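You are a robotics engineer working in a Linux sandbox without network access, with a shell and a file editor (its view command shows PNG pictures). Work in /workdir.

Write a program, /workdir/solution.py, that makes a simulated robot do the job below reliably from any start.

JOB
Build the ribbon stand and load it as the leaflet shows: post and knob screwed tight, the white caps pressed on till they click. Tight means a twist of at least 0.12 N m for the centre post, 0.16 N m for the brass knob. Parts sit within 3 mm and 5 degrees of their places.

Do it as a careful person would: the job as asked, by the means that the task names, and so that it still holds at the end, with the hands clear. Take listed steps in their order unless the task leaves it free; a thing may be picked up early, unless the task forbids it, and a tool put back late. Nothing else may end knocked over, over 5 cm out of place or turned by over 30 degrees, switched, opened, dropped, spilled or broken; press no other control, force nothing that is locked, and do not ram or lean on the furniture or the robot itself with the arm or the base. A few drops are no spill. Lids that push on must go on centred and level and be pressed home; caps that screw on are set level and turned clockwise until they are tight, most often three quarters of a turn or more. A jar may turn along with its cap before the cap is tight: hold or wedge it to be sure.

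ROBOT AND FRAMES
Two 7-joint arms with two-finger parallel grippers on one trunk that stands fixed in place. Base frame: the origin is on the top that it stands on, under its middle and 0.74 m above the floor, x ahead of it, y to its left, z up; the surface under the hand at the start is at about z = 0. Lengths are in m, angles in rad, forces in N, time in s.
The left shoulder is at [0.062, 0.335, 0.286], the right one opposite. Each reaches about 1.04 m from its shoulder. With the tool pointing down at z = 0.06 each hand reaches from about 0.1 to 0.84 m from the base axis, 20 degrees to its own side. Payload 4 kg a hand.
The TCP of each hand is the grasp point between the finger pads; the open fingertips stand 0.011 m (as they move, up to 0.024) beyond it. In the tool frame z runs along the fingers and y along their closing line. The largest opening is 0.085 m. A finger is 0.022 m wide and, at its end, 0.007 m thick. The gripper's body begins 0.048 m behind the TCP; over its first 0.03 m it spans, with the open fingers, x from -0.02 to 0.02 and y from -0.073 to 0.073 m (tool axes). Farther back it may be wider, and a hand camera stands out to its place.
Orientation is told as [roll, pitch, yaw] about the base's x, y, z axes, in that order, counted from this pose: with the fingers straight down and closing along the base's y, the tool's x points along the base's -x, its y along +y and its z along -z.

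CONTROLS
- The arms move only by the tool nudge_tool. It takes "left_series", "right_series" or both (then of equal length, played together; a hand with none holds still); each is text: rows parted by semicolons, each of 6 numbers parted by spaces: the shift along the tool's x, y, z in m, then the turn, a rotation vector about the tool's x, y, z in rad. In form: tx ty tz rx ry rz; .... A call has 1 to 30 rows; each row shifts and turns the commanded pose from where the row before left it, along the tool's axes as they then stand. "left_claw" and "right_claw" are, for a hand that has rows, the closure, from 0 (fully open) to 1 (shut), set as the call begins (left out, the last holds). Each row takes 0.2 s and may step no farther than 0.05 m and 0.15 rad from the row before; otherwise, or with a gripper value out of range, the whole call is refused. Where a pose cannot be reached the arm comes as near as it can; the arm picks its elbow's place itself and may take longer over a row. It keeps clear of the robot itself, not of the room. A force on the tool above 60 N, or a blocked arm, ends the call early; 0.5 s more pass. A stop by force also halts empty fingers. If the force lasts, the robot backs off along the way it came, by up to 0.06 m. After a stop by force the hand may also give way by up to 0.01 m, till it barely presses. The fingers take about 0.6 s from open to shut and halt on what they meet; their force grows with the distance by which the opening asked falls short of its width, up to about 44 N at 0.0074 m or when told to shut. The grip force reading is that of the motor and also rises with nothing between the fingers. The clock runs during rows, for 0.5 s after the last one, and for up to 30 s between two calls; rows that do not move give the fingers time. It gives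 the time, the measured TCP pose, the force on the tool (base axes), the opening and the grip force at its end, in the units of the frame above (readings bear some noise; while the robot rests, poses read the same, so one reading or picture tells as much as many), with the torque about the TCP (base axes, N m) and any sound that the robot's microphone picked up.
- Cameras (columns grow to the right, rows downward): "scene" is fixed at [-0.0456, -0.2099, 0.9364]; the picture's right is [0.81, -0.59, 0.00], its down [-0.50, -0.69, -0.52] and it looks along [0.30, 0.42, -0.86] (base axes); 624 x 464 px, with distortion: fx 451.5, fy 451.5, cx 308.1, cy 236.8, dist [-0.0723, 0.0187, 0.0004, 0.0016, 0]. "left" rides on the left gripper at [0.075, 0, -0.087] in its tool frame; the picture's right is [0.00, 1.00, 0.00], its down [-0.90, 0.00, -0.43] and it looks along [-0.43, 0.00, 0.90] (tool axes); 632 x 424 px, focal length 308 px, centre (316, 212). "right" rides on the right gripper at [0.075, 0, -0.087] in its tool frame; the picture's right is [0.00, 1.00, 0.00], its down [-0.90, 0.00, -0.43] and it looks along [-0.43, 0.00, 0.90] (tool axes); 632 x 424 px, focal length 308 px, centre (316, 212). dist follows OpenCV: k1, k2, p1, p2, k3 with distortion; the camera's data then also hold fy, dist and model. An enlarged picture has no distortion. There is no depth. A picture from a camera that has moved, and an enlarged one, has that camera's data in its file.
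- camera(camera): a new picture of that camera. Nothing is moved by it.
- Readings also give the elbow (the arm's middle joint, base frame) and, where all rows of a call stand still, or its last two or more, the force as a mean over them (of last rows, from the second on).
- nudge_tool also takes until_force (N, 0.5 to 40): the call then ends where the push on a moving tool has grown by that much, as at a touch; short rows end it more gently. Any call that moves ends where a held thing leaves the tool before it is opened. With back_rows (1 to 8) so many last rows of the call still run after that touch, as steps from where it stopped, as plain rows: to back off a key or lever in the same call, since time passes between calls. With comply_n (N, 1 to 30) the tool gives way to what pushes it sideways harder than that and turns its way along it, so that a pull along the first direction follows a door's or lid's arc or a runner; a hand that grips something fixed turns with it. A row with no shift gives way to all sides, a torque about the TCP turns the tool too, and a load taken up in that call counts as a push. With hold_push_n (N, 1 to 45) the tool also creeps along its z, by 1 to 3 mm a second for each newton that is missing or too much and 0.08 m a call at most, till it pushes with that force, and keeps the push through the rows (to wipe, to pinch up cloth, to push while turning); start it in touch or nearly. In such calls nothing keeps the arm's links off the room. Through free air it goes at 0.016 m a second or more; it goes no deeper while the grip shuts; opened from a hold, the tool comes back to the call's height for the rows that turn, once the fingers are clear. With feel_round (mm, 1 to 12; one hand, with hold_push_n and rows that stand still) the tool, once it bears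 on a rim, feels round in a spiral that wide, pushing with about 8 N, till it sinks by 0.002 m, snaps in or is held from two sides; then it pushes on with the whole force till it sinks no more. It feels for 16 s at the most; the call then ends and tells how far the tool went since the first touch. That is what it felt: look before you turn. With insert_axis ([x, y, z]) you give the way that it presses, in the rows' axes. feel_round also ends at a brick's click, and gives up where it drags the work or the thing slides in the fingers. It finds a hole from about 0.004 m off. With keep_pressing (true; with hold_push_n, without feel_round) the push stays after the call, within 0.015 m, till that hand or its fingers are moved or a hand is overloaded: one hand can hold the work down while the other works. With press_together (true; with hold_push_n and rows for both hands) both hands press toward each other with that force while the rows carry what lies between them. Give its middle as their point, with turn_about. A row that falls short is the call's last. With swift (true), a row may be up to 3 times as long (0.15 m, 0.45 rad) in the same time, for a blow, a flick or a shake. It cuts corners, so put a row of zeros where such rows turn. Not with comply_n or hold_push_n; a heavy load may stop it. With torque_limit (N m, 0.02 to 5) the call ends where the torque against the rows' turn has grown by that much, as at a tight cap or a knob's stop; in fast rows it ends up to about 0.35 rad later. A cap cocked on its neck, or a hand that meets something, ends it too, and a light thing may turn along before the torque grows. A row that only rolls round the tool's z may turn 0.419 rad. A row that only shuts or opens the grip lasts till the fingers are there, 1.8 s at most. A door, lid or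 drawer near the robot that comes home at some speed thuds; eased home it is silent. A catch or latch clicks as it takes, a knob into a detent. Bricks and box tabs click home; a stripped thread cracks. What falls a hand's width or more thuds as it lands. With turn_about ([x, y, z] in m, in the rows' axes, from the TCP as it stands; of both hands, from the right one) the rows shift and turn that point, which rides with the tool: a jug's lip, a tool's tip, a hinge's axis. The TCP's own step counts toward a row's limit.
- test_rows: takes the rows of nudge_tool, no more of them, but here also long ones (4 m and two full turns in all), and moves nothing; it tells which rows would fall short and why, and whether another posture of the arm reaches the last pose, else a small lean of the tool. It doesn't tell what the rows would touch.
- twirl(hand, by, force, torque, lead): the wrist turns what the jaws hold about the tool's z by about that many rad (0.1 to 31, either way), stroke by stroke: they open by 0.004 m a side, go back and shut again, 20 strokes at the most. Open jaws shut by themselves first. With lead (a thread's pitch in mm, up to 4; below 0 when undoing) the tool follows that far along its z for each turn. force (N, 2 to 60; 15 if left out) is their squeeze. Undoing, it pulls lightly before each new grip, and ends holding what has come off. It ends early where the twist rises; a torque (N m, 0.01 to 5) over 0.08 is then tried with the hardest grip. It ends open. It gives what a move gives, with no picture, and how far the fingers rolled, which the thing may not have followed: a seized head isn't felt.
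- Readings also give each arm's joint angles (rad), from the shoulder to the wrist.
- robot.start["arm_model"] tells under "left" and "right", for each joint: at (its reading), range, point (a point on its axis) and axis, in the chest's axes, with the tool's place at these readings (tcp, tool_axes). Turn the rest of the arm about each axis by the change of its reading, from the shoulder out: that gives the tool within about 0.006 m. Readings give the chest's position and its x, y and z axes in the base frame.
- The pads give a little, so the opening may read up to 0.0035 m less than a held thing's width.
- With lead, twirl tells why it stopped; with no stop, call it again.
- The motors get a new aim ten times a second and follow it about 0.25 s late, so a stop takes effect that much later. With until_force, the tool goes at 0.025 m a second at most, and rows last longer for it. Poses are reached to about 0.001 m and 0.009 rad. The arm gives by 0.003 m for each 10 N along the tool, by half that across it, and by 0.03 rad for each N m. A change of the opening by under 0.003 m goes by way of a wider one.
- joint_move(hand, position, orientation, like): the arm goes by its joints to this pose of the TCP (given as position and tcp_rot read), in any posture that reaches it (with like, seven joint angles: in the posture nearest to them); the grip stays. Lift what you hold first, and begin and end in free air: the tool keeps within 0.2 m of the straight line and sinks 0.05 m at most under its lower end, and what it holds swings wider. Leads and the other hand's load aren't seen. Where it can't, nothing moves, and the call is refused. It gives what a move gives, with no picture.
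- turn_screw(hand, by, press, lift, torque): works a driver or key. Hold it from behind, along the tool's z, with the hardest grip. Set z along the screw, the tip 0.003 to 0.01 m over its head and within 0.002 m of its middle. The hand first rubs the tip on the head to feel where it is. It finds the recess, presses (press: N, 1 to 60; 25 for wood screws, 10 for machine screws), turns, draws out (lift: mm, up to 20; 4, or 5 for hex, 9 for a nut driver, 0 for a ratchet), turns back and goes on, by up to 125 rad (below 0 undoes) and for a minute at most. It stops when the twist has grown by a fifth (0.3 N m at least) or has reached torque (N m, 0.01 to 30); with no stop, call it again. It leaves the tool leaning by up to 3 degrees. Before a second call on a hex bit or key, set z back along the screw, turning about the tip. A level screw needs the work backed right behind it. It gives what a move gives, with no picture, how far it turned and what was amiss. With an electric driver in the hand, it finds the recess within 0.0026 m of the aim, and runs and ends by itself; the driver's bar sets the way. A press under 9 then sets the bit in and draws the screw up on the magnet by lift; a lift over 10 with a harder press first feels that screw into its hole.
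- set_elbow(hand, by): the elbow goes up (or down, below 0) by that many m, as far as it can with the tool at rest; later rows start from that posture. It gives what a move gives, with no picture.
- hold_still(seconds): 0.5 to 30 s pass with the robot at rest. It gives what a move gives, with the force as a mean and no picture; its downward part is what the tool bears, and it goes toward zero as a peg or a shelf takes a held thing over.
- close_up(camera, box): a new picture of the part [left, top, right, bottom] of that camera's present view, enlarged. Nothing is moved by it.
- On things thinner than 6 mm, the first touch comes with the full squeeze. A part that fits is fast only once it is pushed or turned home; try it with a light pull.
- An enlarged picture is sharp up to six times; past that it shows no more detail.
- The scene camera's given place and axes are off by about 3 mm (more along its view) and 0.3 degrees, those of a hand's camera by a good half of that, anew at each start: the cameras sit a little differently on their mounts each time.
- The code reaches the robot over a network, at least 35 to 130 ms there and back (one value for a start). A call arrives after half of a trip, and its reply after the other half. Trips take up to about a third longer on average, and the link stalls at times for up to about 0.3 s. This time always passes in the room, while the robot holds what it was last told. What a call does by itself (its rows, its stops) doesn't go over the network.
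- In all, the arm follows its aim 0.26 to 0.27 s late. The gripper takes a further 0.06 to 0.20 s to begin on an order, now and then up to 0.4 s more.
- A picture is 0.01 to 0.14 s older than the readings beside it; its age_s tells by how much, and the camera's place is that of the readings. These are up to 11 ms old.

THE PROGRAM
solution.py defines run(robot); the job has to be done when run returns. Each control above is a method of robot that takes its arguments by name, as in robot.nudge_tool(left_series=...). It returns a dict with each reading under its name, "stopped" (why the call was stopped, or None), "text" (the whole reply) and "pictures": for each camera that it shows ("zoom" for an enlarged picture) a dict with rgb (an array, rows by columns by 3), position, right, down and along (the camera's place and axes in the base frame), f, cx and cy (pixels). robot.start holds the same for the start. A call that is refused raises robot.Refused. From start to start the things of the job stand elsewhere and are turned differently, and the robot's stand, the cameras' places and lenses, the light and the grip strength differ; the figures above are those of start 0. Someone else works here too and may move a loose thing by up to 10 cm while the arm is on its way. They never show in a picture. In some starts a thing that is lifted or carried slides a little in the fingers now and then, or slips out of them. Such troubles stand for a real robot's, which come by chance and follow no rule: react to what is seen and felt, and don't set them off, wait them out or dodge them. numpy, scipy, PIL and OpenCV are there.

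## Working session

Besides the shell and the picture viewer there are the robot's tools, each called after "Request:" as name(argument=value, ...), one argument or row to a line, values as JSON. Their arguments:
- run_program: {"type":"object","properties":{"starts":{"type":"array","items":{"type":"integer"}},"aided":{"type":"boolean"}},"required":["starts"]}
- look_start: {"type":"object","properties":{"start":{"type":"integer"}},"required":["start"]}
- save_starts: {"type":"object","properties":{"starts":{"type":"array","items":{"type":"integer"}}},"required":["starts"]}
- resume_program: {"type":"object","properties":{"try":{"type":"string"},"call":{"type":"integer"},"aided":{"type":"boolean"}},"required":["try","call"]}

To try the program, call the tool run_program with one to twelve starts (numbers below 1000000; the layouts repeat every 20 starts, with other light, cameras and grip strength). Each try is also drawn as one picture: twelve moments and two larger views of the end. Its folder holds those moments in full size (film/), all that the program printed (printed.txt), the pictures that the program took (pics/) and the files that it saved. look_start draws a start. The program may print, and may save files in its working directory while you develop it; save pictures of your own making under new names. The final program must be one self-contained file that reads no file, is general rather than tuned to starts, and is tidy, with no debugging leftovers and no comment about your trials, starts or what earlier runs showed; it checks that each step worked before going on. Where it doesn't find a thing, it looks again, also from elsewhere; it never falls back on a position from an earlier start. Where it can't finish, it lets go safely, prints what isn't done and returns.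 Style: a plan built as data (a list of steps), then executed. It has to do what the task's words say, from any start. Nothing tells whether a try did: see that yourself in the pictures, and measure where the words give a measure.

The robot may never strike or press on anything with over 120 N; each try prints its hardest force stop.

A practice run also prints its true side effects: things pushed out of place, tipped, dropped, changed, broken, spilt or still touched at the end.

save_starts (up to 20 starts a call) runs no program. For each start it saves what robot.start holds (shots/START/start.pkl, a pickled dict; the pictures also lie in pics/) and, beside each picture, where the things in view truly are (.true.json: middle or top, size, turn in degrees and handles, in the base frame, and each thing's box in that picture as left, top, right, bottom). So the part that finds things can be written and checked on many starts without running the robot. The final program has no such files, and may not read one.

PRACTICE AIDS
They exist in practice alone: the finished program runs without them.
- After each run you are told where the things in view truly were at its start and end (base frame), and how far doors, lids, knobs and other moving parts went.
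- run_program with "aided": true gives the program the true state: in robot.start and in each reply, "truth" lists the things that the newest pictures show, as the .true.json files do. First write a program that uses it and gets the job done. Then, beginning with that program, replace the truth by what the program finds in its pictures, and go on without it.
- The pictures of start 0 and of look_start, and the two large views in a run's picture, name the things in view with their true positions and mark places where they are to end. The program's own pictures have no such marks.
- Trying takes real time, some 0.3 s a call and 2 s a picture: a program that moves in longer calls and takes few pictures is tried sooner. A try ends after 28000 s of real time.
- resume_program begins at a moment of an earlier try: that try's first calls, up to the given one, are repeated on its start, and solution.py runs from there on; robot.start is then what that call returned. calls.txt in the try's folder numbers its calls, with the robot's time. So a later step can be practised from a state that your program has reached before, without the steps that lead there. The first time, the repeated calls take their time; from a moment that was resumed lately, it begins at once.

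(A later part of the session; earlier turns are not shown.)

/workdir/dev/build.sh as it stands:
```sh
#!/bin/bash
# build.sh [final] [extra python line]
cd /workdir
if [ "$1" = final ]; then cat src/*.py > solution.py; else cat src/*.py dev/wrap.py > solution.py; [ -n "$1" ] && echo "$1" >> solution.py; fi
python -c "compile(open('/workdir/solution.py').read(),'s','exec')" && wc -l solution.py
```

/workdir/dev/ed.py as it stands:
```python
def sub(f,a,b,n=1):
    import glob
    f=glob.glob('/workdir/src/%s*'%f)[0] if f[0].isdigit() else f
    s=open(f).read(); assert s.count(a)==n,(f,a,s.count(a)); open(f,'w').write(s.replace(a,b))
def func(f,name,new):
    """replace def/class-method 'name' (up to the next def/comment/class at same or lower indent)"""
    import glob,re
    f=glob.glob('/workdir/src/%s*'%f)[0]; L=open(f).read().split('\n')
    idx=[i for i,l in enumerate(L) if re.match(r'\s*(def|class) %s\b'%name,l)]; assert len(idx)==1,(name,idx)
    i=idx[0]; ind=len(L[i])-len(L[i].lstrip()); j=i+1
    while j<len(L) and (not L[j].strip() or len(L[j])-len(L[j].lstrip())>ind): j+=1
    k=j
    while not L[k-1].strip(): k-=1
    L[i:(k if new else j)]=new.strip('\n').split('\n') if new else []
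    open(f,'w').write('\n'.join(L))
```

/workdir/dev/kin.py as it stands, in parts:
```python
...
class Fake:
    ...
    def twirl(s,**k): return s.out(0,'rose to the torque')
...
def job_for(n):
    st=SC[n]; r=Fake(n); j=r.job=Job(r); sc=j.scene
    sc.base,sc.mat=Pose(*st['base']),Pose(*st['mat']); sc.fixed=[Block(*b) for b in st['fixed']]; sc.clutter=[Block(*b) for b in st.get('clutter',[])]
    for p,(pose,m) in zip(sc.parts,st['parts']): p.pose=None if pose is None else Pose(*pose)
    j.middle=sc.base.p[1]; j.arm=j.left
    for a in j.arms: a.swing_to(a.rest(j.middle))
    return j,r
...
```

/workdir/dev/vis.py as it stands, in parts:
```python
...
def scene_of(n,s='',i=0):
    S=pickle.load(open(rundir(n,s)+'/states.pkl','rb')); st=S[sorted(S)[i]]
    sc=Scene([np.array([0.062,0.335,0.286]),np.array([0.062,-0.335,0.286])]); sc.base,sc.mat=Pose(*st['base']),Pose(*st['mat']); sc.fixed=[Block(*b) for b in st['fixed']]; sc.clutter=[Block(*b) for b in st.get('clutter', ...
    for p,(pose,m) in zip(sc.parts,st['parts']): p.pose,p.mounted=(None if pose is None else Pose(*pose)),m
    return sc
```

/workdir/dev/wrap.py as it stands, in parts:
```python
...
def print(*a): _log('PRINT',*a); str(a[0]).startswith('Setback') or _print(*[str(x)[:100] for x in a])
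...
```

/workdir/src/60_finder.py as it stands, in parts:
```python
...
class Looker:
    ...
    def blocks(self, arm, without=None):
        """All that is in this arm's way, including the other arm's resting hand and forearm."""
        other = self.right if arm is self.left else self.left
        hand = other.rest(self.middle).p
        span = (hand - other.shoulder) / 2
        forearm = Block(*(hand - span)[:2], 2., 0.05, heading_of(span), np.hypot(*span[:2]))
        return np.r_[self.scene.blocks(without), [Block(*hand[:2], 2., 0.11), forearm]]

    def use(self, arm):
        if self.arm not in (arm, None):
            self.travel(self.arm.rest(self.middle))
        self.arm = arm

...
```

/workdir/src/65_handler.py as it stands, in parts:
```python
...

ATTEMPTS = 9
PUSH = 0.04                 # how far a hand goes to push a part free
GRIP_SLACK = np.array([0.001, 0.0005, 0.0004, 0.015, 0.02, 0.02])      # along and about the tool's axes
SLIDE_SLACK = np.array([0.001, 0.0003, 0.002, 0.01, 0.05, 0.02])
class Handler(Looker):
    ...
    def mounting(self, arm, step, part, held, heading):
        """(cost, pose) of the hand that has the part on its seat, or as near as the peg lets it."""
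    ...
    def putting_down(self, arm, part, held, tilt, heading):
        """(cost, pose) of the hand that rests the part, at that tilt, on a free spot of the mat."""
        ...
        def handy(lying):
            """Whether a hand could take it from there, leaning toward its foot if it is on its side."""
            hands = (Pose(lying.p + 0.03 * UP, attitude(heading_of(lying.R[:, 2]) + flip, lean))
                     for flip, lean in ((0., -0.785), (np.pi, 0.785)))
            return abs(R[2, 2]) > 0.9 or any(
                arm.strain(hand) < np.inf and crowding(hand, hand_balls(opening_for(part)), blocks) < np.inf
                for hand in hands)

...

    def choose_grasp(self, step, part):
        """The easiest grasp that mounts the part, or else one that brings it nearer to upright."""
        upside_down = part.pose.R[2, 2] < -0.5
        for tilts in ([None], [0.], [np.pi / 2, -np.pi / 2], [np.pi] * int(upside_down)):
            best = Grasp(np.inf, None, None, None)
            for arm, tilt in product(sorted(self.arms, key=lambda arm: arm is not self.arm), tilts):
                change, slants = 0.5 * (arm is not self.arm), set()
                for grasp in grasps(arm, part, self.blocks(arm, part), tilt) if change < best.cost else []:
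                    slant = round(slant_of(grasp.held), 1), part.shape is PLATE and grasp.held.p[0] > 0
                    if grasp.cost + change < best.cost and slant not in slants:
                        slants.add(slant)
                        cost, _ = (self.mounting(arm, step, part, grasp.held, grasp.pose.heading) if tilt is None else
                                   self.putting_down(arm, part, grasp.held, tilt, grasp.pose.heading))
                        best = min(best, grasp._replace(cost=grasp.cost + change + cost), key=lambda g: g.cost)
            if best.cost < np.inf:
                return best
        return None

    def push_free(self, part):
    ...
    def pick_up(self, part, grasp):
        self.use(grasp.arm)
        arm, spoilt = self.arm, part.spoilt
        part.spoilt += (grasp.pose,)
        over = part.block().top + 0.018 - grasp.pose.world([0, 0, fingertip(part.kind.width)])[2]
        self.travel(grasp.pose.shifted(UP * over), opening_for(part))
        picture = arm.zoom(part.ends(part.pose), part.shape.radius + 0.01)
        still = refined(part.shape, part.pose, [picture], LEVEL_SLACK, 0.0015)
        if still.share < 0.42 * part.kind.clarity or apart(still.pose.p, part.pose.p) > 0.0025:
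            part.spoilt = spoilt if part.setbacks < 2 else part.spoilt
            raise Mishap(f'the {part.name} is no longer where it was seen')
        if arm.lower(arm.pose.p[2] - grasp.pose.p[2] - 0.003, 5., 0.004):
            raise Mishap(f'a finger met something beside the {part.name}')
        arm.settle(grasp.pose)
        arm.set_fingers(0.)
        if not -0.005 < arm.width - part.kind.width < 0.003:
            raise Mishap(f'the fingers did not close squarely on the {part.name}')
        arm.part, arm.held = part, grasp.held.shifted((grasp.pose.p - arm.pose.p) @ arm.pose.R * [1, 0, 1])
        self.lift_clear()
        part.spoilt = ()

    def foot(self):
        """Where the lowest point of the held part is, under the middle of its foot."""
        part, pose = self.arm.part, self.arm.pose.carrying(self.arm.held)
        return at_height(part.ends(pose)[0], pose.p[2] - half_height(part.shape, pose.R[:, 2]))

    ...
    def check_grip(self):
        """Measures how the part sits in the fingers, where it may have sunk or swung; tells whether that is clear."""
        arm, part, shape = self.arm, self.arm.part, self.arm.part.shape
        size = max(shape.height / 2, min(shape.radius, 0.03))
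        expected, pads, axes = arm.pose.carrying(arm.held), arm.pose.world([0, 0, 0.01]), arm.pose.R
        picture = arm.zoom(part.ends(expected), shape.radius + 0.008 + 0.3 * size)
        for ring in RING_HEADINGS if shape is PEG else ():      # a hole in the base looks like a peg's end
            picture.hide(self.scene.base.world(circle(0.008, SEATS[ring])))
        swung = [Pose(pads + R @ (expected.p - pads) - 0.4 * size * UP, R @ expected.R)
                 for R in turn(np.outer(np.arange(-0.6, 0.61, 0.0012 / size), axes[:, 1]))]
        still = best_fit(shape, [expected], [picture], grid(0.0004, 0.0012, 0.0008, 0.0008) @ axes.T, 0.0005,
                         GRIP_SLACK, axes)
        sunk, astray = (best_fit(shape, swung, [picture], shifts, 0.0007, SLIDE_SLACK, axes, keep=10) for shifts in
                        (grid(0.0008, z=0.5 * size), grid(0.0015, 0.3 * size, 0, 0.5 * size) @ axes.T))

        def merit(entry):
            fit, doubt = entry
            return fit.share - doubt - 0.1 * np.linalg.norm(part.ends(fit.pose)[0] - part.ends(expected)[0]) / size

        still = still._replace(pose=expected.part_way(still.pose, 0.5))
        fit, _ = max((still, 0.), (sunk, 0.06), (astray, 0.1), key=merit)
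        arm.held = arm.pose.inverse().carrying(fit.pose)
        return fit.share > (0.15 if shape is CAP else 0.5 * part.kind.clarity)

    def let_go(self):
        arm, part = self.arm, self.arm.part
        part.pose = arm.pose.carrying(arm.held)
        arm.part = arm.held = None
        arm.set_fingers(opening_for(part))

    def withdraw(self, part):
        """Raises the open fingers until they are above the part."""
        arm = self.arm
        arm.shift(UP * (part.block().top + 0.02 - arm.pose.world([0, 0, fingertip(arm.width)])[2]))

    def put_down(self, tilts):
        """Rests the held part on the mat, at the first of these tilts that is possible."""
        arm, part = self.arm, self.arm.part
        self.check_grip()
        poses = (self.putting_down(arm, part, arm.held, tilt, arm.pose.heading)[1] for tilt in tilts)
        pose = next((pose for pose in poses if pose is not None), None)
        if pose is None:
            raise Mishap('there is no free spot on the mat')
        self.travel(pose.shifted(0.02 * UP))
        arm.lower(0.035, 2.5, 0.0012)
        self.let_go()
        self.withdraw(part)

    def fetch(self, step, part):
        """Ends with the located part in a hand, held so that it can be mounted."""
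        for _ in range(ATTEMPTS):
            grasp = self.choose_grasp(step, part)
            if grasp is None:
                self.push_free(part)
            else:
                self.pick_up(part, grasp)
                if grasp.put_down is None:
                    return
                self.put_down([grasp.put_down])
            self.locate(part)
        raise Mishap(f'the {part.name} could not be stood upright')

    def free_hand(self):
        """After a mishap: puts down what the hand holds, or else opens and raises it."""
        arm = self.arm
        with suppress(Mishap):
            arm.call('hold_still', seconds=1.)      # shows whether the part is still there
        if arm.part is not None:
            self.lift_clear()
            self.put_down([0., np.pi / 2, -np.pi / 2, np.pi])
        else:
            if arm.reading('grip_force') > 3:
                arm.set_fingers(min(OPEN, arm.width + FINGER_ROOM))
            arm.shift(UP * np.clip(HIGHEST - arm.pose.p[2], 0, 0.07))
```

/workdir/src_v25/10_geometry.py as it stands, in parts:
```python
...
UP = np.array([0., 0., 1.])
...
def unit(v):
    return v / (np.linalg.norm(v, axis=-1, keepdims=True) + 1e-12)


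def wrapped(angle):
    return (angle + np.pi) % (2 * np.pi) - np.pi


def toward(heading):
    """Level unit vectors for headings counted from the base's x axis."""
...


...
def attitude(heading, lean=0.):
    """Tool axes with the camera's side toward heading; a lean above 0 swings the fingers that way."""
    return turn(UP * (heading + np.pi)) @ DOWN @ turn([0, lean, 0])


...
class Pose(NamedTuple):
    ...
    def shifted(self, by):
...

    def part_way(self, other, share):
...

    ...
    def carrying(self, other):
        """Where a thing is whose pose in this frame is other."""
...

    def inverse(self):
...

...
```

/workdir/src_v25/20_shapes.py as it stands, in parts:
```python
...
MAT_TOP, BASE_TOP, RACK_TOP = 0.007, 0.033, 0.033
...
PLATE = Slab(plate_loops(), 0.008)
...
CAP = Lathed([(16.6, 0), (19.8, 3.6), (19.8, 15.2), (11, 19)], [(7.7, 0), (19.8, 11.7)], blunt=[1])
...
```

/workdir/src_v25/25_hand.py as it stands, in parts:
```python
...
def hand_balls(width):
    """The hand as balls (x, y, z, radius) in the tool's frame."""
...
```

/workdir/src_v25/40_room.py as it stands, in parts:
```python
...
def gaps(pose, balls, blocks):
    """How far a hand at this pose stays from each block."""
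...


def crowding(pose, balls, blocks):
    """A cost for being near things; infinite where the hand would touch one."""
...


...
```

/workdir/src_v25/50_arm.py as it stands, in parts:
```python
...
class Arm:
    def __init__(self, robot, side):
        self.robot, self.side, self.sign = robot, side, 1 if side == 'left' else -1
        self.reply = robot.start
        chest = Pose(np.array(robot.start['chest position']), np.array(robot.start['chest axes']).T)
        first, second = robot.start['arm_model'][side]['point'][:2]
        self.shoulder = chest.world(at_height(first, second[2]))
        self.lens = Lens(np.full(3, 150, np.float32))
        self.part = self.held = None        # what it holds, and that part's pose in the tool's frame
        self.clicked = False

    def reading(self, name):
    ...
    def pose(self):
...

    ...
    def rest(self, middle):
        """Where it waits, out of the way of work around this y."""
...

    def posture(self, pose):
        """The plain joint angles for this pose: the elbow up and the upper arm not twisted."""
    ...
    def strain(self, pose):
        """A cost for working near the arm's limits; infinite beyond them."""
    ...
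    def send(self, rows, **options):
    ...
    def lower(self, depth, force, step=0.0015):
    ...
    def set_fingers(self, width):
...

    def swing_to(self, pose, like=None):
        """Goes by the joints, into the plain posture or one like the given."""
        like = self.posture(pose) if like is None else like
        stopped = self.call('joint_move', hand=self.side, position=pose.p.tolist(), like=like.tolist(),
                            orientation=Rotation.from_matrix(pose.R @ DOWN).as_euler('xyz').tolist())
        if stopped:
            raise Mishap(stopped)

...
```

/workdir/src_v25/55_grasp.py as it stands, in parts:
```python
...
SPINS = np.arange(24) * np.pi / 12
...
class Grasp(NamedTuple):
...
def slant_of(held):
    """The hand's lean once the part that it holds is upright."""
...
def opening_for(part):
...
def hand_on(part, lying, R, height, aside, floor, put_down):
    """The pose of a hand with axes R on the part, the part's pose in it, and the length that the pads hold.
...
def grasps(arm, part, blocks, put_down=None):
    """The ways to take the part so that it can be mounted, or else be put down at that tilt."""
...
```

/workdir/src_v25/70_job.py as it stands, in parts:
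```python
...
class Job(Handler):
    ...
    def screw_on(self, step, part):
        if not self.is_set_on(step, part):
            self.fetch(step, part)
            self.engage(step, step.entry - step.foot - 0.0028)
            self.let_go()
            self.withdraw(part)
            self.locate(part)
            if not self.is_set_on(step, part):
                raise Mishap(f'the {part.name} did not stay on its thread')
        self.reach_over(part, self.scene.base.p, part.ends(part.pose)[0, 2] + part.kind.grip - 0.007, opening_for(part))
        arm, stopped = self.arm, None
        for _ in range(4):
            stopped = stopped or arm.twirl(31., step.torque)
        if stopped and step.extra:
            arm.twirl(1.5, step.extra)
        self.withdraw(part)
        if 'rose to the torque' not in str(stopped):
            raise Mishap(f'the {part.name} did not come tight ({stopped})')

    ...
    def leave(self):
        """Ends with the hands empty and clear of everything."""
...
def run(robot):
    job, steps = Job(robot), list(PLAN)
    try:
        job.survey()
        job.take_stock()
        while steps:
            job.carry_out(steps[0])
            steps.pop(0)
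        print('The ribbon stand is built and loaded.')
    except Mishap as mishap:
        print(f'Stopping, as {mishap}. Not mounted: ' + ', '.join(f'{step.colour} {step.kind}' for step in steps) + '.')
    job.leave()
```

```bash
cd /workdir && cat > /tmp/e.py <<'EOF'
exec(open('/workdir/dev/ed.py').read())
sub('50',"""        self.part = self.held = None        # what it holds, and that part's pose in the tool's frame
""","""        self.part = self.held = None        # what it holds, and that part's pose in the tool's frame
        self.taken = None                   # that pose at the grasp, or just after the part last slid
""")
sub('50',"""    def swing_to(self, pose, like=None):""",'''    def snug(self):
        """Gives what is between the open fingers a last, slow turn, as twirl may end with a slight turn back."""
        width = self.width
        self.set_fingers(0.)
        self.send([[0, 0, 0, 0, 0, 0.02]] * 9, torque_limit=0.32)
        self.set_fingers(width)

    def swing_to(self, pose, like=None):''')
sub('65',"""        arm.part, arm.held = part, grasp.held.shifted((grasp.pose.p - arm.pose.p) @ arm.pose.R * [1, 0, 1])
""","""        arm.part = part
        arm.held = arm.taken = grasp.held.shifted((grasp.pose.p - arm.pose.p) @ arm.pose.R * [1, 0, 1])
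""")
sub('65',"expected, pads, axes = arm.pose.carrying(arm.held),","expected, pads, axes = arm.pose.carrying(arm.taken),")
sub('65',"""        still = still._replace(pose=expected.part_way(still.pose, 0.5))
        fit, _ = max((still, 0.), (sunk, 0.06), (astray, 0.1), key=merit)
        arm.held = arm.pose.inverse().carrying(fit.pose)
""","""        still = still._replace(pose=expected.part_way(still.pose, 0.25 if part.is_long else 0.5))
        fit, _ = max((still, 0.), (sunk, 0.06), (astray, 0.1), key=merit)
        arm.held = arm.pose.inverse().carrying(fit.pose)
        if fit is not still:
            arm.taken = arm.held
""")
sub('70',"""            arm.twirl(1.5, step.extra)
""","""            arm.twirl(1.5, step.extra)
        arm.snug()
""")
EOF
python /tmp/e.py; dev/build.sh; cat dev/vis.py dev/kin.py; grep -nE "grasp|===|inspect ->|PRINT" runs/026_start29/log.txt | tail -42 | cut -c1-190
```

```text
1827 solution.py
import sys,pickle,glob,time
exec(''.join(open(f).read() for f in sorted(glob.glob('/workdir/src/*.py'))))
sys.path.insert(0,'/workdir/dev')
from util import tile
def rotvec_of(m): return Rotation.from_matrix(m).as_rotvec()
Pose.lean=property(lambda s:np.arctan2(s.R[2,0],-s.R[2,2]))
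def survey(f):
    D=pickle.load(open(f,'rb')); L={s:Lens(np.full(3,150,np.float32)) for s in('left','right')}
    P=[Picture(d['pic'],L[d['side']],[Pose(d['p'],d['R']).world(b) for b in finger_blocks(0.085)]) for d in D]
    for l in L.values(): l.balance([p for p in P if p.lens is l])
    T=list({(t['name'],tuple(t['centre'])):t for d in D for t in d['truth']}.values())
    return P,T
def overlay(shape,pose,pic,size=200,half=None,text=''):
    o=Outline(shape,pose,pic); c=pic.pixels(pose.p); half=(half or 1.3*np.linalg.norm(o.points,axis=1).max())*o.scale; k=size/2/half
    M=np.array([[k,0,size/2-k*c[0]],[0,k,size/2-k*c[1]]]); im=cv2.warpAffine(pic.rgb,M,(size,size),flags=cv2.INTER_CUBIC)
    for q,l in zip(o.pixels*k+M[:,2],o.lengths):
        x,y=np.round(q).astype(int)
        if l>0 and 0<=x<size and 0<=y<size: im[y:y+1+(size>250),x:x+1+(size>250)]=(0,255,0)
    cv2.putText(im,text,(2,11),0,0.38,(255,255,0),1); return im
np.set_printoptions(precision=4,suppress=True,linewidth=180)
def unpic(d):
    p=Picture.__new__(Picture); p.rgb=cv2.imdecode(d['rgb'],-1); p.clear=cv2.imdecode(d['clear'],-1); p.f=d['f']; p.centre=d['centre']; p.given=Pose(*d['given']); p.lens=Lens(d['grey'],Pose(*d['error'])); return p
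def rundir(n,s=''): return sorted(glob.glob('/workdir/runs/%03d_start%s'%(n,s if s!='' else '*')))[0]
def fits(n,s=''):
    F=pickle.load(open(rundir(n,s)+'/fits.pkl','rb'))
    for f in F: f['pose']=Pose(*f['pose']); f['guess']=Pose(*f['guess']); f['tool']=Pose(*f['tool']); f['S']=globals()[f['shape']]
    return {f['k']:f for f in F}
def pics(f): return [unpic(d) for d in f['pics']]
def show(F,ks,size=300,cols=4,half=None):
    tile([overlay(F[k]['S'],F[k]['pose'],p,size,half,'%d %s %.2f'%(k,F[k]['who'][:18],F[k]['share'])) for k in ks for p in pics(F[k])],cols)
def scene_of(n,s='',i=0):
    S=pickle.load(open(rundir(n,s)+'/states.pkl','rb')); st=S[sorted(S)[i]]
    sc=Scene([np.array([0.062,0.335,0.286]),np.array([0.062,-0.335,0.286])]); sc.base,sc.mat=Pose(*st['base']),Pose(*st['mat']); sc.fixed=[Block(*b) for b in st['fixed']]; sc.clutter=[Block(*b) for b in st.get('clutter',[])]
    for p,(pose,m) in zip(sc.parts,st['parts']): p.pose,p.mounted=(None if pose is None else Pose(*pose)),m
    return sc
exec(open('/workdir/dev/vis.py').read())
SC=pickle.load(open('/workdir/dev/scenes.pkl','rb'))
class Fake:
    class Refused(Exception): pass
    def __init__(s,n): s.start=pickle.load(open('/workdir/shots/%d/start.pkl'%n,'rb')); s.r={k:v for k,v in s.start.items() if k!='pictures'}; s.t=0; s.n=0; s.r['stopped']=None
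    def out(s,t,stopped=None): s.t+=t; s.n+=1; s.r['stopped']=stopped; return dict(s.r)
    def joint_move(s,hand,position,orientation,like):
        arm=getattr(s.job,hand); q=arm.posture(Pose(np.array(position),Rotation.from_euler('xyz',orientation).as_matrix()@DOWN))
        d=np.abs(q-s.r[hand+'_joint angles']).max(); s.r.update({hand+'_position':position,hand+'_tcp_rot':orientation,hand+'_joint angles':q}); return s.out(0.75+3.1*d)
    def hold_still(s,seconds): return s.out(seconds)
    def twirl(s,**k): return s.out(0,'rose to the torque')
    def nudge_tool(s,**k):
        h='left' if 'left_series' in k else 'right'; arm=getattr(s.job,h); rows=np.array([r.split() for r in k[h+'_series'].split(';')],float)
        p=arm.pose.world(rows[:,:3].sum(0)); st=None
        if 'until_force' in k and arm.part is not None:
            f=s.job.foot(); fl=BASE_TOP+s.step.foot if apart(f,s.job.scene.base.p)<0.08 else MAT_TOP
            if f[2]+p[2]-arm.pose.p[2]<fl: p[2]=arm.pose.p[2]+fl-f[2]; st='force'; s.r['heard']='snap'
        s.r[h+'_position']=p; s.r[h+'_joint angles']=q=arm.posture(Pose(p,arm.pose.R))
        if q[3]>2.53 or q[3]<0.1 or abs(q[5])>2.04: print('   LIMIT',q.round(2))
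        if h+'_claw' in k:
            w=OPEN*(1-k[h+'_claw'])
            if w==0 and sys._getframe(4).f_code.co_name=='pick_up': w=KINDS[s.step.kind].width
            s.r[h+'_gripper_width']=w
        return s.out(0.7+0.2*len(rows),st)
class FP:
    def __init__(s,arm): s.camera=arm.pose.carrying(CAMERA)
def _zoom(arm,*a): arm.call('hold_still',seconds=0.6); return FP(arm)
Arm.zoom=Arm.look=_zoom
best_fit=lambda shape,g,*a,**k: Fit(g[0],1,0.7)
refined=lambda shape,g,*a,**k: Fit(g,1,0.7)
Job.check_grip=lambda s: True
Job.check_base=lambda s: None
def job_for(n):
    st=SC[n]; r=Fake(n); j=r.job=Job(r); sc=j.scene
    sc.base,sc.mat=Pose(*st['base']),Pose(*st['mat']); sc.fixed=[Block(*b) for b in st['fixed']]; sc.clutter=[Block(*b) for b in st.get('clutter',[])]
    for p,(pose,m) in zip(sc.parts,st['parts']): p.pose=None if pose is None else Pose(*pose)
    j.middle=sc.base.p[1]; j.arm=j.left
    for a in j.arms: a.swing_to(a.rest(j.middle))
    return j,r
EV=[]
def _ev(cls,name,f):
    g=getattr(cls,name)
    def h(s,*a,**k): EV.append(f(s,*a)); return g(s,*a,**k)
    setattr(cls,name,h)
_ev(Job,'put_down',lambda s,t:'put '+s.arm.part.name.split()[1]); _ev(Job,'push_free',lambda s,p:'PUSH '+p.name)
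if __name__=='__main__' and 'FUZZ' not in globals():
  for n in map(int,sys.argv[1:]) if sys.argv[1:] else sorted(SC):
    j,r=job_for(n); t=time.time(); EV.clear()
    for r.step in PLAN:
        if all(p.pose is None for p in j.scene.parts if p.name==r.step.colour+' '+r.step.kind and not p.mounted): continue
        try: j.carry_out(r.step)
        except Mishap as m: print('FAIL',m); break
    j.leave(); print(n,'sim %.0f calls %d cpu %.0f'%(r.t,r.n,time.time()-t),EV,flush=True)
463: 566 1061.0 === ('slide_home', 'purple', 'spool', 'red', 0.106, 0.052, 0.0, 0.0)  cpu 50 real 880
468: 574 1071.0    inspect -> [0.4525 0.1708 0.0203] ax[-0.002 -0.001  1.   ] clarity 1.14
469: 574 1071.0  grasp left cost 0.09 [0.4525 0.1708 0.0396] h-0.43 l0.00 held [ 0.     -0.      0.0193] slant -0.00 put None
494: 603 1112.5    inspect -> [0.3711 0.1495 0.0981] ax[ 0.007 -0.     1.   ] clarity 1.07
495: 603 1112.5 === ('slide_home', 'brown', 'plate', 'middle', 0.106, 0.084, 0.0, 0.0)  cpu 53 real 917
500: 609 1120.2    inspect -> [0.2751 0.4299 0.0261] ax[-0.003  0.001  1.   ] clarity 1.16
501: 609 1120.2  grasp left cost 2.77 [0.3049 0.4351 0.0485] h0.17 l-0.20 held [-0.0252  0.      0.028 ] slant -0.20 put 0.0
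522: 633 1159.8    inspect -> [ 0.2495 -0.0926  0.0107] ax[-0.006 -0.002  1.   ] clarity 1.21
523: 633 1159.8  grasp left cost 1.50 [ 0.2765 -0.0925  0.0314] h0.00 l0.00 held [-0.027  -0.      0.0208] slant -0.01 put None
546: 658 1198.7    inspect -> [0.3145 0.1495 0.1212] ax[-0.002  0.013  1.   ] clarity 0.89
547: 658 1198.7 === ('screw_on', 'brass', 'knob', 'middle', 0.105, 0.092, 0.21, 0.0)  cpu 58 real 984
552: 668 1225.3    inspect -> [0.1353 0.4217 0.0123] ax[ 0.    -0.004 -1.   ] clarity 1.09
553: 668 1225.3  grasp left cost 3.07 [0.1291 0.4315 0.0264] h2.14 l-0.79 held [0.0017 0.     0.0182] slant 2.36 put -1.5707963267948966
574: 698 1278.6    inspect -> [ 0.2906 -0.0957  0.0216] ax[-0.996  0.002  0.091] clarity 0.97
575: 698 1278.6  grasp left cost 3.06 [ 0.2787 -0.0956  0.0349] h3.14 l-0.65 held [-0.0015 -0.      0.0178] slant 0.83 put 0.0
596: 725 1323.0    inspect -> [ 0.2502 -0.0925  0.0189] ax[-0.004 -0.     1.   ] clarity 0.98
597: 725 1323.0  grasp left cost 1.24 [ 0.2502 -0.0925  0.0373] h-2.51 l0.00 held [-0.     -0.      0.0185] slant 0.00 put None
620: 750 1356.2    inspect -> [0.3154 0.1501 0.1452] ax[-0.004  0.003  1.   ] clarity 0.90
640: 773 1576.9    inspect -> [0.3156 0.1501 0.1375] ax[-0.002 -0.01   1.   ] clarity 0.85
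641: 773 1576.9 === ('click_on', 'white', 'cap', 'green', 0.106, 0.095, 0.0, 0.0)  cpu 67 real 1380
646: 779 1583.6    inspect -> [0.5291 0.389  0.0096] ax[ 0.001 -0.001  1.   ] clarity 1.13
647: 779 1583.6  grasp left cost 1.11 [0.5264 0.387  0.0347] h0.66 l0.20 held [-0.0017 -0.      0.0253] slant 0.20 put None
671: 806 1622.0    inspect -> [0.2873 0.1004 0.1377] ax[-0.012 -0.012  1.   ] clarity 1.03
672: 806 1622.0 === ('click_on', 'white', 'cap', 'blue', 0.106, 0.095, 0.0, 0.0)  cpu 69 real 1416
677: 812 1632.0    inspect -> [0.1085 0.2428 0.0097] ax[0.001 0.004 1.   ] clarity 0.98
678: 812 1632.0  grasp left cost 1.96 [0.1126 0.2355 0.0283] h-1.06 l-0.52 held [0.0019 0.     0.0203] slant -0.52 put None
709: 847 1682.9    inspect -> [0.2856 0.1977 0.1374] ax[-0.036 -0.011  0.999] clarity 1.02
710: 847 1682.9 === ('click_on', 'white', 'cap', 'red', 0.106, 0.095, 0.0, 0.0)  cpu 75 real 1473
715: 853 1692.4    inspect -> [0.1767 0.0658 0.0103] ax[-0.995  0.07   0.067] clarity 0.93
716: 853 1692.4  grasp left cost 2.61 [0.175  0.066  0.0353] h-0.07 l0.35 held [-0.0071  0.      0.0241] slant -1.15 put 1.5707963267948966
737: 879 1737.0    inspect -> [ 0.2901 -0.0916  0.0165] ax[-1.    -0.017  0.02 ] clarity 1.07
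738: 879 1737.0  grasp left cost 6.00 [ 0.2769 -0.0992  0.0338] h0.54 l0.79 held [-0.0014  0.      0.0231] slant -0.76 put 0.0
746: 888 1752.5 PRINT Setback: the fingers did not close squarely on the white cap.
755: 902 1771.3    inspect -> [ 0.296  -0.0894  0.0168] ax[-0.995 -0.1    0.024] clarity 1.08
756: 902 1771.3  grasp left cost 6.49 [ 0.2811 -0.095   0.0338] h0.36 l0.79 held [-0.0008  0.      0.0233] slant -0.76 put 0.0
769: 914 1786.5 PRINT Setback: there is no free spot on the mat.
785: 934 1815.3    inspect -> [ 0.2845 -0.0949  0.0164] ax[-0.998 -0.023  0.059] clarity 1.04
786: 934 1815.3  grasp left cost 6.27 [ 0.2717 -0.1024  0.0339] h0.55 l0.79 held [-0.0018  0.      0.023 ] slant -0.72 put 0.0
807: 962 1860.2    inspect -> [ 0.2549 -0.0922  0.0165] ax[-0.004 -0.003  1.   ] clarity 1.17
808: 962 1860.2  grasp left cost 1.18 [ 0.2549 -0.0922  0.034 ] h0.15 l0.00 held [ 0.     -0.      0.0175] slant -0.00 put None
832: 987 1892.5    inspect -> [0.371  0.1503 0.1373] ax[-0.022  0.002  1.   ] clarity 0.99
833: 987 1892.5 PRINT The ribbon stand is built and loaded.
```

```bash
cd /workdir && cat > /tmp/t.py <<'EOF'
FUZZ=1
exec(open('/workdir/dev/kin.py').read())
j,r=job_for(9); sc=scene_of(26,29,-1); j.scene.__dict__.update(sc.__dict__)
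part=[p for p in j.scene.parts if p.shape is CAP and not p.mounted][0]
def ax2R(a):
    a=unit(np.array(a)); return Rotation.align_vectors([a],[UP])[0].as_matrix()
part.pose=Pose(np.array([0.2901,-0.0916,0.0165]),ax2R([-1,-0.017,0.02]))
arm=j.left; B=j.blocks(arm,part)
for a in j.arms:
  for g in grasps(a,part,j.blocks(a,part),0.): print(a.side,round(g.cost,2),g.pose.p,round(wrapped(g.pose.heading),2),round(g.pose.lean,2),slant_of(g.held))
for a in j.arms:
 B=j.blocks(a,part)
 for h,l in((0.017,0.785),(np.pi+0.017,-0.785)):
  pose,held,hold=hand_on(part,part.pose,attitude(h,l),0.01,0,MAT_TOP,0.)
  print(a.side,h,pose.p,hold,a.strain(pose),a.strain(pose.shifted(0.05*UP)),a.posture(pose),gaps(pose,hand_balls(0.031),B).min(),B[gaps(pose,hand_balls(0.031),B).argmin()])
EOF
python /tmp/t.py; sed -n 716,770p runs/026_start29/log.txt | cut -c1-200
```

```text
left 4.41 [ 0.2769 -0.0992  0.0338] -2.6 -0.79 0.7627097548991634
left 4.46 [ 0.2769 -0.0992  0.0338] 0.54 0.79 -0.7627097548991633
right 4.86 [ 0.2766 -0.0844  0.0338] 2.63 -0.79 0.7627097548991633
left 0.017 [ 0.274  -0.0919  0.0338] 0.006500000000000001 inf inf [ 1.5824  0.8886  0.      1.933   1.2412  0.8431 -2.707 ] 0.0024906434 [0.3296 0.1478 0.007  0.002  0.0006 0.135  0.38   0.    ]
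left 3.158592653589793 [ 0.274  -0.0919  0.0338] 0.006500000000000001 inf inf [1.5824 0.8886 0.     1.933  1.2412 0.8431 0.4346] 0.0024906434 [0.3296 0.1478 0.007  0.002  0.0006 0.135  0.38   0.    ]
right 0.017 [ 0.274  -0.0919  0.0338] 0.006500000000000001 inf inf [1.5907 0.8798 0.     2.5512 1.8464 0.825  2.7426] 0.0024906434 [0.3296 0.1478 0.007  0.002  0.0006 0.135  0.38   0.    ]
right 3.158592653589793 [ 0.274  -0.0919  0.0338] 0.006500000000000001 inf inf [ 1.5907  0.8798  0.      2.5512  1.8464  0.825  -0.399 ] 0.0024906434 [0.3296 0.1478 0.007  0.002  0.0006 0.135  0.38   0.    ]
 853 1692.4  grasp left cost 2.61 [0.175  0.066  0.0353] h-0.07 l0.35 held [-0.0071  0.      0.0241] slant -1.15 put 1.5707963267948966
 854 1697.0     fingers 0.031 -> 0.0310 0.1 N F[ 0.3  0.  -1. ] [0.0906 0.0976 0.0916]
 856 1702.0     travel l [0.1751 0.0654 0.0605] h-0.07 l0.35 q3 0.0 q7 -2.5 err [ 0.1 -0.6 -0.6]
 856 1702.0     travel l [0.1751 0.0654 0.0605] h-0.07 l0.35 q3 0.0 q7 -2.5 err [ 0.1 -0.6 -0.6]
 858 1703.2   fit 193 pick_up<fetch CAP [0.1768 0.0659 0.0103] ax[-0.995  0.076  0.067] share 0.52 sup 0.040 d [0.1 0.  0. ] true-fit [ 0.2  0.1 -0.3]
 859 1705.2    lower [0.0224 5.     0.004 ] -> False [0.1737 0.0673 0.0369] F[-0.3 -0.4  0. ] foot None
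 860 1706.1     settle err [-0.2  0.2  0.3] rot [2. 3. 1.]
 861 1707.3     fingers 0.000 -> 0.0190 44.0 N F[-0.1 -0.1 -0.5] [0.1748 0.0663 0.0355]
 862 1708.2  held was [-0.0069  0.      0.0244] ax[-0.914  0.    -0.405] w 0.0190
 864 1709.4   fit 194 check_grip<g CAP [0.1779 0.0665 0.0245] ax[-0.996  0.067  0.065] share 0.43 sup 0.023 d [ 0.2  0.  -0.7] true-fit [0.1 0.5 0.5]
 864 1709.4   fit 195 <genexpr><check_grip CAP [0.1756 0.0665 0.02  ] ax[-0.985  0.065  0.161] share 0.43 sup 0.025 d [ 6.6 -0.5 -5. ] true-fit [2.4 0.5 5. ]
 864 1709.4   fit 196 <genexpr><check_grip CAP [0.1775 0.0664 0.0229] ax[-0.997  0.066  0.049] share 0.44 sup 0.025 d [ 8.5 -0.6 -2. ] true-fit [0.5 0.6 2.1]
 864 1709.4  held now [-0.0068  0.0001  0.0244] ax[-0.916  0.001 -0.402]
 868 1720.3     travel l [ 0.2861 -0.0922  0.0629] h0.00 l0.42 q3 0.0 q7 -2.0 err [-0.1 -0.1 -0. ]
 869 1724.8    lower [0.035  2.5    0.0012] -> True [ 0.2864 -0.0918  0.0417] F[ 0.6 -0.9  0.9] foot [ 0.2995 -0.092   0.0068]
 870 1725.9     fingers 0.031 -> 0.0312 0.0 N F[ 0.   0.7 -0.5] [ 0.2864 -0.0918  0.0416]
 874 1732.3     fingers 0.085 -> 0.0848 0.0 N F[-1.3 -0.6 -0.2] [ 0.2806 -0.1621  0.0986]
 874 1732.3     travel l [ 0.2806 -0.1621  0.0986] h0.00 l0.00 q3 -0.0 q7 -1.2 err [ 0.4 -0.1  0. ]
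 877 1735.8     travel l [ 0.2803 -0.0216  0.0989] h0.00 l0.00 q3 -0.0 q7 -1.0 err [0.6 0.4 0.3]
 879 1737.0   fit 197 inspect<g CAP [ 0.2901 -0.0916  0.0165] ax[-1.    -0.019  0.02 ] share 0.56 sup 0.097 d [ 0.1  0.4 -0.2] true-fit [-0.1  0.6  0.5]
 879 1737.0   fit 198 inspect<g CAP [ 0.2901 -0.0916  0.0165] ax[-1.    -0.017  0.02 ] share 0.56 sup 0.097 d [-0.  0. -0.] true-fit [-0.1  0.6  0.5]
 879 1737.0    inspect -> [ 0.2901 -0.0916  0.0165] ax[-1.    -0.017  0.02 ] clarity 1.07
 879 1737.0  grasp left cost 6.00 [ 0.2769 -0.0992  0.0338] h0.54 l0.79 held [-0.0014  0.      0.0231] slant -0.76 put 0.0
 880 1740.0     fingers 0.031 -> 0.0307 0.0 N F[-0.1  0.1  0.4] [ 0.2802 -0.0219  0.0985]
 883 1747.0     travel l [ 0.2772 -0.0989  0.0616] h0.54 l0.79 q3 0.0 q7 -2.5 err [0.3 0.3 0.1]
 883 1747.0     travel l [ 0.2772 -0.0989  0.0616] h0.54 l0.79 q3 0.0 q7 -2.5 err [0.3 0.3 0.1]
 885 1748.2   fit 199 pick_up<fetch CAP [ 0.2902 -0.0918  0.0165] ax[-1.    -0.022  0.02 ] share 0.49 sup 0.031 d [ 0.1 -0.2  0. ] true-fit [-0.2  0.8  0.5]
 886 1750.4    lower [0.0249 5.     0.004 ] -> False [ 0.276  -0.0993  0.0367] F[-0.8  0.5 -0.6] foot None
 887 1751.3     settle err [-0.3  0.3 -0.2] rot [1. 1. 2.]
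 888 1752.5     fingers 0.000 -> 0.0000 34.0 N F[-6.6 -2.7  8.5] [ 0.2726 -0.1027  0.0382]
 888 1752.5 PRINT Setback: the fingers did not close squarely on the white cap.
 890 1755.6     fingers 0.011 -> 0.0106 0.2 N F[-0.1  0.2 -1.1] [ 0.2725 -0.1027  0.0382]
 894 1763.2     fingers 0.085 -> 0.0852 0.1 N F[-0.6  0.3  0.2] [0.2998 0.0593 0.2329]
 894 1763.2     travel l [0.2998 0.0593 0.2329] h0.54 l0.00 q3 -0.0 q7 -1.4 err [ 0.3  0.3 -0.1]
 896 1764.5   fit 200 check_base<carry_out BASE [0.3154 0.1498 0.033 ] ax[0. 0. 1.] share 0.36 sup 0.164 d [ 0.3 -0.1  0. ] 
 897 1766.6     travel l [ 0.2454 -0.0369  0.0977] h0.54 l0.00 q3 0.0 q7 -1.6 err [-0.3 -0.4 -0.7]
 900 1770.1     travel l [ 0.3176 -0.1572  0.0982] h0.54 l0.00 q3 0.0 q7 -1.6 err [ 0.2 -0.4 -0.2]
 902 1771.3   fit 201 inspect<g CAP [ 0.2961 -0.0895  0.0168] ax[-0.994 -0.107  0.019] share 0.57 sup 0.098 d [6.  2.1 0.3] true-fit [-0.1  0.5  0.2]
 902 1771.3   fit 202 inspect<g CAP [ 0.296  -0.0894  0.0168] ax[-0.995 -0.1    0.024] share 0.56 sup 0.098 d [-0.1  0.  -0. ] true-fit [-0.   0.4  0.2]
 902 1771.3    inspect -> [ 0.296  -0.0894  0.0168] ax[-0.995 -0.1    0.024] clarity 1.08
 902 1771.3  grasp left cost 6.49 [ 0.2811 -0.095   0.0338] h0.36 l0.79 held [-0.0008  0.      0.0233] slant -0.76 put 0.0
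 903 1773.8     fingers 0.031 -> 0.0315 0.1 N F[0.1 0.8 0. ] [ 0.3178 -0.1571  0.0985]
 906 1778.9     travel l [ 0.2808 -0.0949  0.0612] h0.37 l0.79 q3 0.0 q7 -2.5 err [-0.3  0.1 -0.6]
 906 1778.9     travel l [ 0.2808 -0.0949  0.0612] h0.37 l0.79 q3 0.0 q7 -2.5 err [-0.3  0.1 -0.6]
 908 1780.1   fit 203 pick_up<fetch CAP [ 0.2959 -0.0895  0.0168] ax[-0.994 -0.107  0.024] share 0.52 sup 0.035 d [-0.2 -0.1  0. ] true-fit [0.1 0.5 0.2]
 909 1782.3    lower [0.0248 5.     0.004 ] -> False [ 0.2811 -0.096   0.036 ] F[ 0.  -0.1 -0.2] foot None
 910 1783.2     settle err [-0.2  0.5  0.1] rot [-1. -3.  5.]
 911 1784.5     fingers 0.000 -> 0.0190 43.5 N F[ 0.6 -0.2  0.6] [ 0.2809 -0.0946  0.0339]
 912 1785.3  held was [-0.0008  0.      0.0234] ax[-0.69  -0.012 -0.724] w 0.0190
 914 1786.5   fit 204 check_grip<g CAP [ 0.2959 -0.0875  0.0327] ax[-0.938 -0.347  0.019] share 0.06 sup -0.019 d [ 0.2  0.2 -0.5] true-fit [4.1 1.5 0.3]
 914 1786.5   fit 205 <genexpr><check_grip CAP [ 0.2999 -0.086   0.0378] ax[-0.889 -0.333 -0.313] share 0.24 sup -0.001 d [10.8  4.3 11.8] true-fit [ 0.1  0.  -4.8]
 914 1786.5   fit 206 <genexpr><check_grip CAP [ 0.3006 -0.0859  0.0288] ax[-0.937 -0.35  -0.009] share 0.23 sup -0.002 d [11.6  4.4  2.9] true-fit [-0.6 -0.1  4.2]
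 914 1786.5  held now [ 0.0059 -0.0001  0.0232] ax[-0.892 -0.007 -0.451]
 914 1786.5 PRINT Setback: there is no free spot on the mat.
 916 1789.5  held was [ 0.0059 -0.0001  0.0232] ax[-0.892 -0.007 -0.451] w 0.0190
```

```bash
cd /workdir && cat > /tmp/e.py <<'EOF'
exec(open('/workdir/dev/ed.py').read())
sub('65','''            """Whether a hand could take it from there, leaning toward its foot if it is on its side."""''',
'''            """Whether a hand could take it from about there, leaning toward its foot if it is on its side."""''')
sub('65','''                arm.strain(hand) < np.inf and crowding(hand, hand_balls(opening_for(part)), blocks) < np.inf
                for hand in hands)''','''                all(arm.strain(hand.shifted(aside)) < np.inf for aside in 0.05 * toward(SPINS[::6]))
                and crowding(hand, hand_balls(opening_for(part)), blocks) < np.inf for hand in hands)''')
func('65','choose_grasp','''
    def choose_grasp(self, step, part):
        """The easiest grasp that mounts the part or, if there is no good one, that puts it down for a better one."""
        upside_down, best = part.pose.R[2, 2] < -0.5, Grasp(np.inf, None, None, None)
        for detours, tilts in enumerate(([None], [0.], [np.pi / 2, -np.pi / 2], [np.pi] * int(upside_down))):
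            for arm, tilt in product(sorted(self.arms, key=lambda arm: arm is not self.arm), tilts):
                delay, slants = 1.5 * detours + 0.5 * (arm is not self.arm), set()
                for grasp in grasps(arm, part, self.blocks(arm, part), tilt) if delay < best.cost else []:
                    slant = round(slant_of(grasp.held), 1), part.shape is PLATE and grasp.held.p[0] > 0
                    if grasp.cost + delay < best.cost and slant not in slants:
                        slants.add(slant)
                        cost, _ = (self.mounting(arm, step, part, grasp.held, grasp.pose.heading) if tilt is None else
                                   self.putting_down(arm, part, grasp.held, tilt, grasp.pose.heading))
                        best = min(best, grasp._replace(cost=grasp.cost + delay + cost), key=lambda g: g.cost)
            if best.cost < AWKWARD + 1.5 * detours:
                break
        return best if best.cost < np.inf else None
''')
sub('65','''ATTEMPTS = 9
''','''ATTEMPTS = 9
AWKWARD = 4.8               # the cost of a grasp above which a detour is considered
''')
sub('65',"                self.put_down([grasp.put_down])","                self.put_down(grasp.put_down)")
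sub('65',"            self.put_down([0., np.pi / 2, -np.pi / 2, np.pi])","            self.put_down()")
sub('65','''    def put_down(self, tilts):
        """Rests the held part on the mat, at the first of these tilts that is possible."""''','''    def put_down(self, wish=0.):
        """Rests the held part on the mat, at the wished tilt if that is possible."""''')
sub('65',"""        poses = (self.putting_down(arm, part, arm.held, tilt, arm.pose.heading)[1] for tilt in tilts)""",
"""        poses = (self.putting_down(arm, part, arm.held, tilt, arm.pose.heading)[1]
                 for tilt in (wish, 0., np.pi / 2, -np.pi / 2, np.pi))""")
EOF
python /tmp/e.py; dev/build.sh; python dev/undef.py | grep -v "unused local"; (python dev/kin.py 0 3 6 8 9 10 & python dev/kin.py 12 14 15 16 17 19; wait) 2>&1 | tail -30
```

```text
1828 solution.py
unused globals {'run'}
unused methods set()
long lines []
   LIMIT [ 1.22  1.14  0.    0.   -0.    2.   -0.95]
0 sim 878 calls 534 cpu 19 ['put knob']
12 sim 1034 calls 570 cpu 25 ['put knob', 'put knob']
3 sim 812 calls 523 cpu 18 []
14 sim 843 calls 513 cpu 20 []
6 sim 864 calls 527 cpu 24 ['put knob']
15 sim 861 calls 526 cpu 21 []
8 sim 937 calls 542 cpu 23 ['put plate']
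   LIMIT [ 1.22  1.14  0.    0.   -0.    2.   -0.95]
16 sim 953 calls 572 cpu 23 ['put knob', 'put knob']
17 sim 931 calls 546 cpu 20 ['put cap']
9 sim 1004 calls 615 cpu 25 ['put plate', 'put knob', 'put knob', 'put cap', 'put cap']
19 sim 1056 calls 618 cpu 21 ['put cap', 'put cap', 'put cap', 'put cap', 'put cap']
10 sim 972 calls 552 cpu 22 ['put plate']
```

```bash
cd /workdir && sed -i "s/print('   LIMIT',q.round(2))/print('   LIMIT',q.round(2),p,s.step[:3],[sys._getframe(i).f_code.co_name for i in range(3,7)])/" dev/kin.py; (python dev/kin.py 0 & python dev/kin.py 16 12; wait) 2>&1 | tail; (python dev/fuzz.py 5 150 any & python dev/fuzz.py 6 150 tight; wait) 2>&1 | tail -30 | cut -c1-200
```

```text
   LIMIT [ 1.22  1.14  0.    0.   -0.    2.   -0.95] [0.2948 0.3024 0.2824] ('click_on', 'white', 'cap') ['shift', 'free_hand', 'leave', '<module>']
16 sim 953 calls 572 cpu 23 ['put knob', 'put knob']
   LIMIT [ 1.22  1.14  0.    0.   -0.    2.   -0.95] [0.2945 0.3026 0.2824] ('click_on', 'white', 'cap') ['shift', 'free_hand', 'leave', '<module>']
0 sim 878 calls 534 cpu 25 ['put knob']
12 sim 1034 calls 570 cpu 23 ['put knob', 'put knob']
15 brown plate [0.234 0.205 0.011] [0. 0. 1.] now [0.234 0.205 0.011] base 0.176 the hands cannot get at the brown plate ['PUSH']
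5 wood peg [ 0.482 -0.031  0.006] [-0.01  1.   -0.  ] now [0.481 0.029 0.006] base 0.168 the wood peg could not be stood upright ['PUSH', 'PUSH', 'PUSH', 'PUSH', 'PUSH', 'PUSH', 'PUSH', 'PUSH']
3 wood peg [0.442 0.072 0.013] [ 0.91  0.41 -0.  ] now [0.442 0.072 0.013] base 0.177 the hands cannot get at the wood peg ['PUSH']
19 red spool [0.129 0.19  0.027] [-0.98 -0.21 -0.  ] now [0.129 0.19  0.027] base 0.196 there is no free way for the hand []
3 blue tape [ 0.177 -0.088  0.024] [-1.    0.04  0.  ] now [ 0.177 -0.088  0.024] base 0.142 the hands cannot get at the blue tape ['PUSH']
0 brown post [0.375 0.408 0.018] [-0.11 -0.99  0.  ] now [0.375 0.408 0.018] base 0.169 the hands cannot get at the brown post ['PUSH']
8 white cap [0.45  0.283 0.017] [0.55 0.83 0.  ] now [0.45  0.283 0.017] base 0.189 the hands cannot get at the white cap ['PUSH']
0 white cap [0.386 0.382 0.017] [-0.5   0.87  0.  ] now [0.386 0.382 0.017] base 0.149 the hands cannot get at the white cap ['PUSH']
[('push', 0), (('bobbin', 'ok'), 4), (('cap', 'ok'), 12), (('knob', 'ok'), 12), (('peg', 'FAIL'), 2), (('peg', 'ok'), 8), (('plate', 'FAIL'), 1), (('plate', 'ok'), 5), (('post', 'ok'), 16), (('spool',
[('push', 5), (('bobbin', 'ok'), 7), (('cap', 'FAIL'), 2), (('cap', 'ok'), 5), (('knob', 'ok'), 13), (('peg', 'ok'), 6), (('plate', 'ok'), 7), (('post', 'FAIL'), 1), (('post', 'ok'), 16), (('spool', '
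```

```bash
cd /workdir && cat > /tmp/e.py <<'EOF'
exec(open('/workdir/dev/ed.py').read())
func('70','leave','''
    def give_up(self):
        """Lets go safely of whatever the hand holds."""
        with suppress(Mishap):
            self.free_hand()
        with suppress(Mishap):
            if self.arm.part is not None:
                part = self.arm.part
                self.arm.lower(self.foot()[2], 2.5, 0.003)
                self.let_go()
                self.withdraw(part)
''')
sub('70',"""    job.leave()
""","""        if job.arm is not None:
            job.give_up()
    with suppress(Mishap):
        job.use(None)
""")
sub('60',"""    def use(self, arm):
""",'''    def use(self, arm):
        """Hands the work over to this arm, or to none; the arm that had it goes to rest."""
''')
sub('/workdir/dev/kin.py',"j.leave()","j.use(None)")
EOF
python /tmp/e.py; dev/build.sh; python dev/undef.py | grep -v "unused local"; python dev/kin.py 0; tail -22 src/70_job.py; rm -rf src_v26; cp -r src src_v26
```

```text
1828 solution.py
unused globals {'run'}
unused methods set()
long lines []
0 sim 872 calls 531 cpu 17 ['put knob']
            if self.arm.part is not None:
                part = self.arm.part
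                self.arm.lower(self.foot()[2], 2.5, 0.003)
                self.let_go()
                self.withdraw(part)


def run(robot):
    job, steps = Job(robot), list(PLAN)
    try:
        job.survey()
        job.take_stock()
        while steps:
            job.carry_out(steps[0])
            steps.pop(0)
        print('The ribbon stand is built and loaded.')
    except Mishap as mishap:
        print(f'Stopping, as {mishap}. Not mounted: ' + ', '.join(f'{step.colour} {step.kind}' for step in steps) + '.')
        if job.arm is not None:
            job.give_up()
    with suppress(Mishap):
        job.use(None)
```

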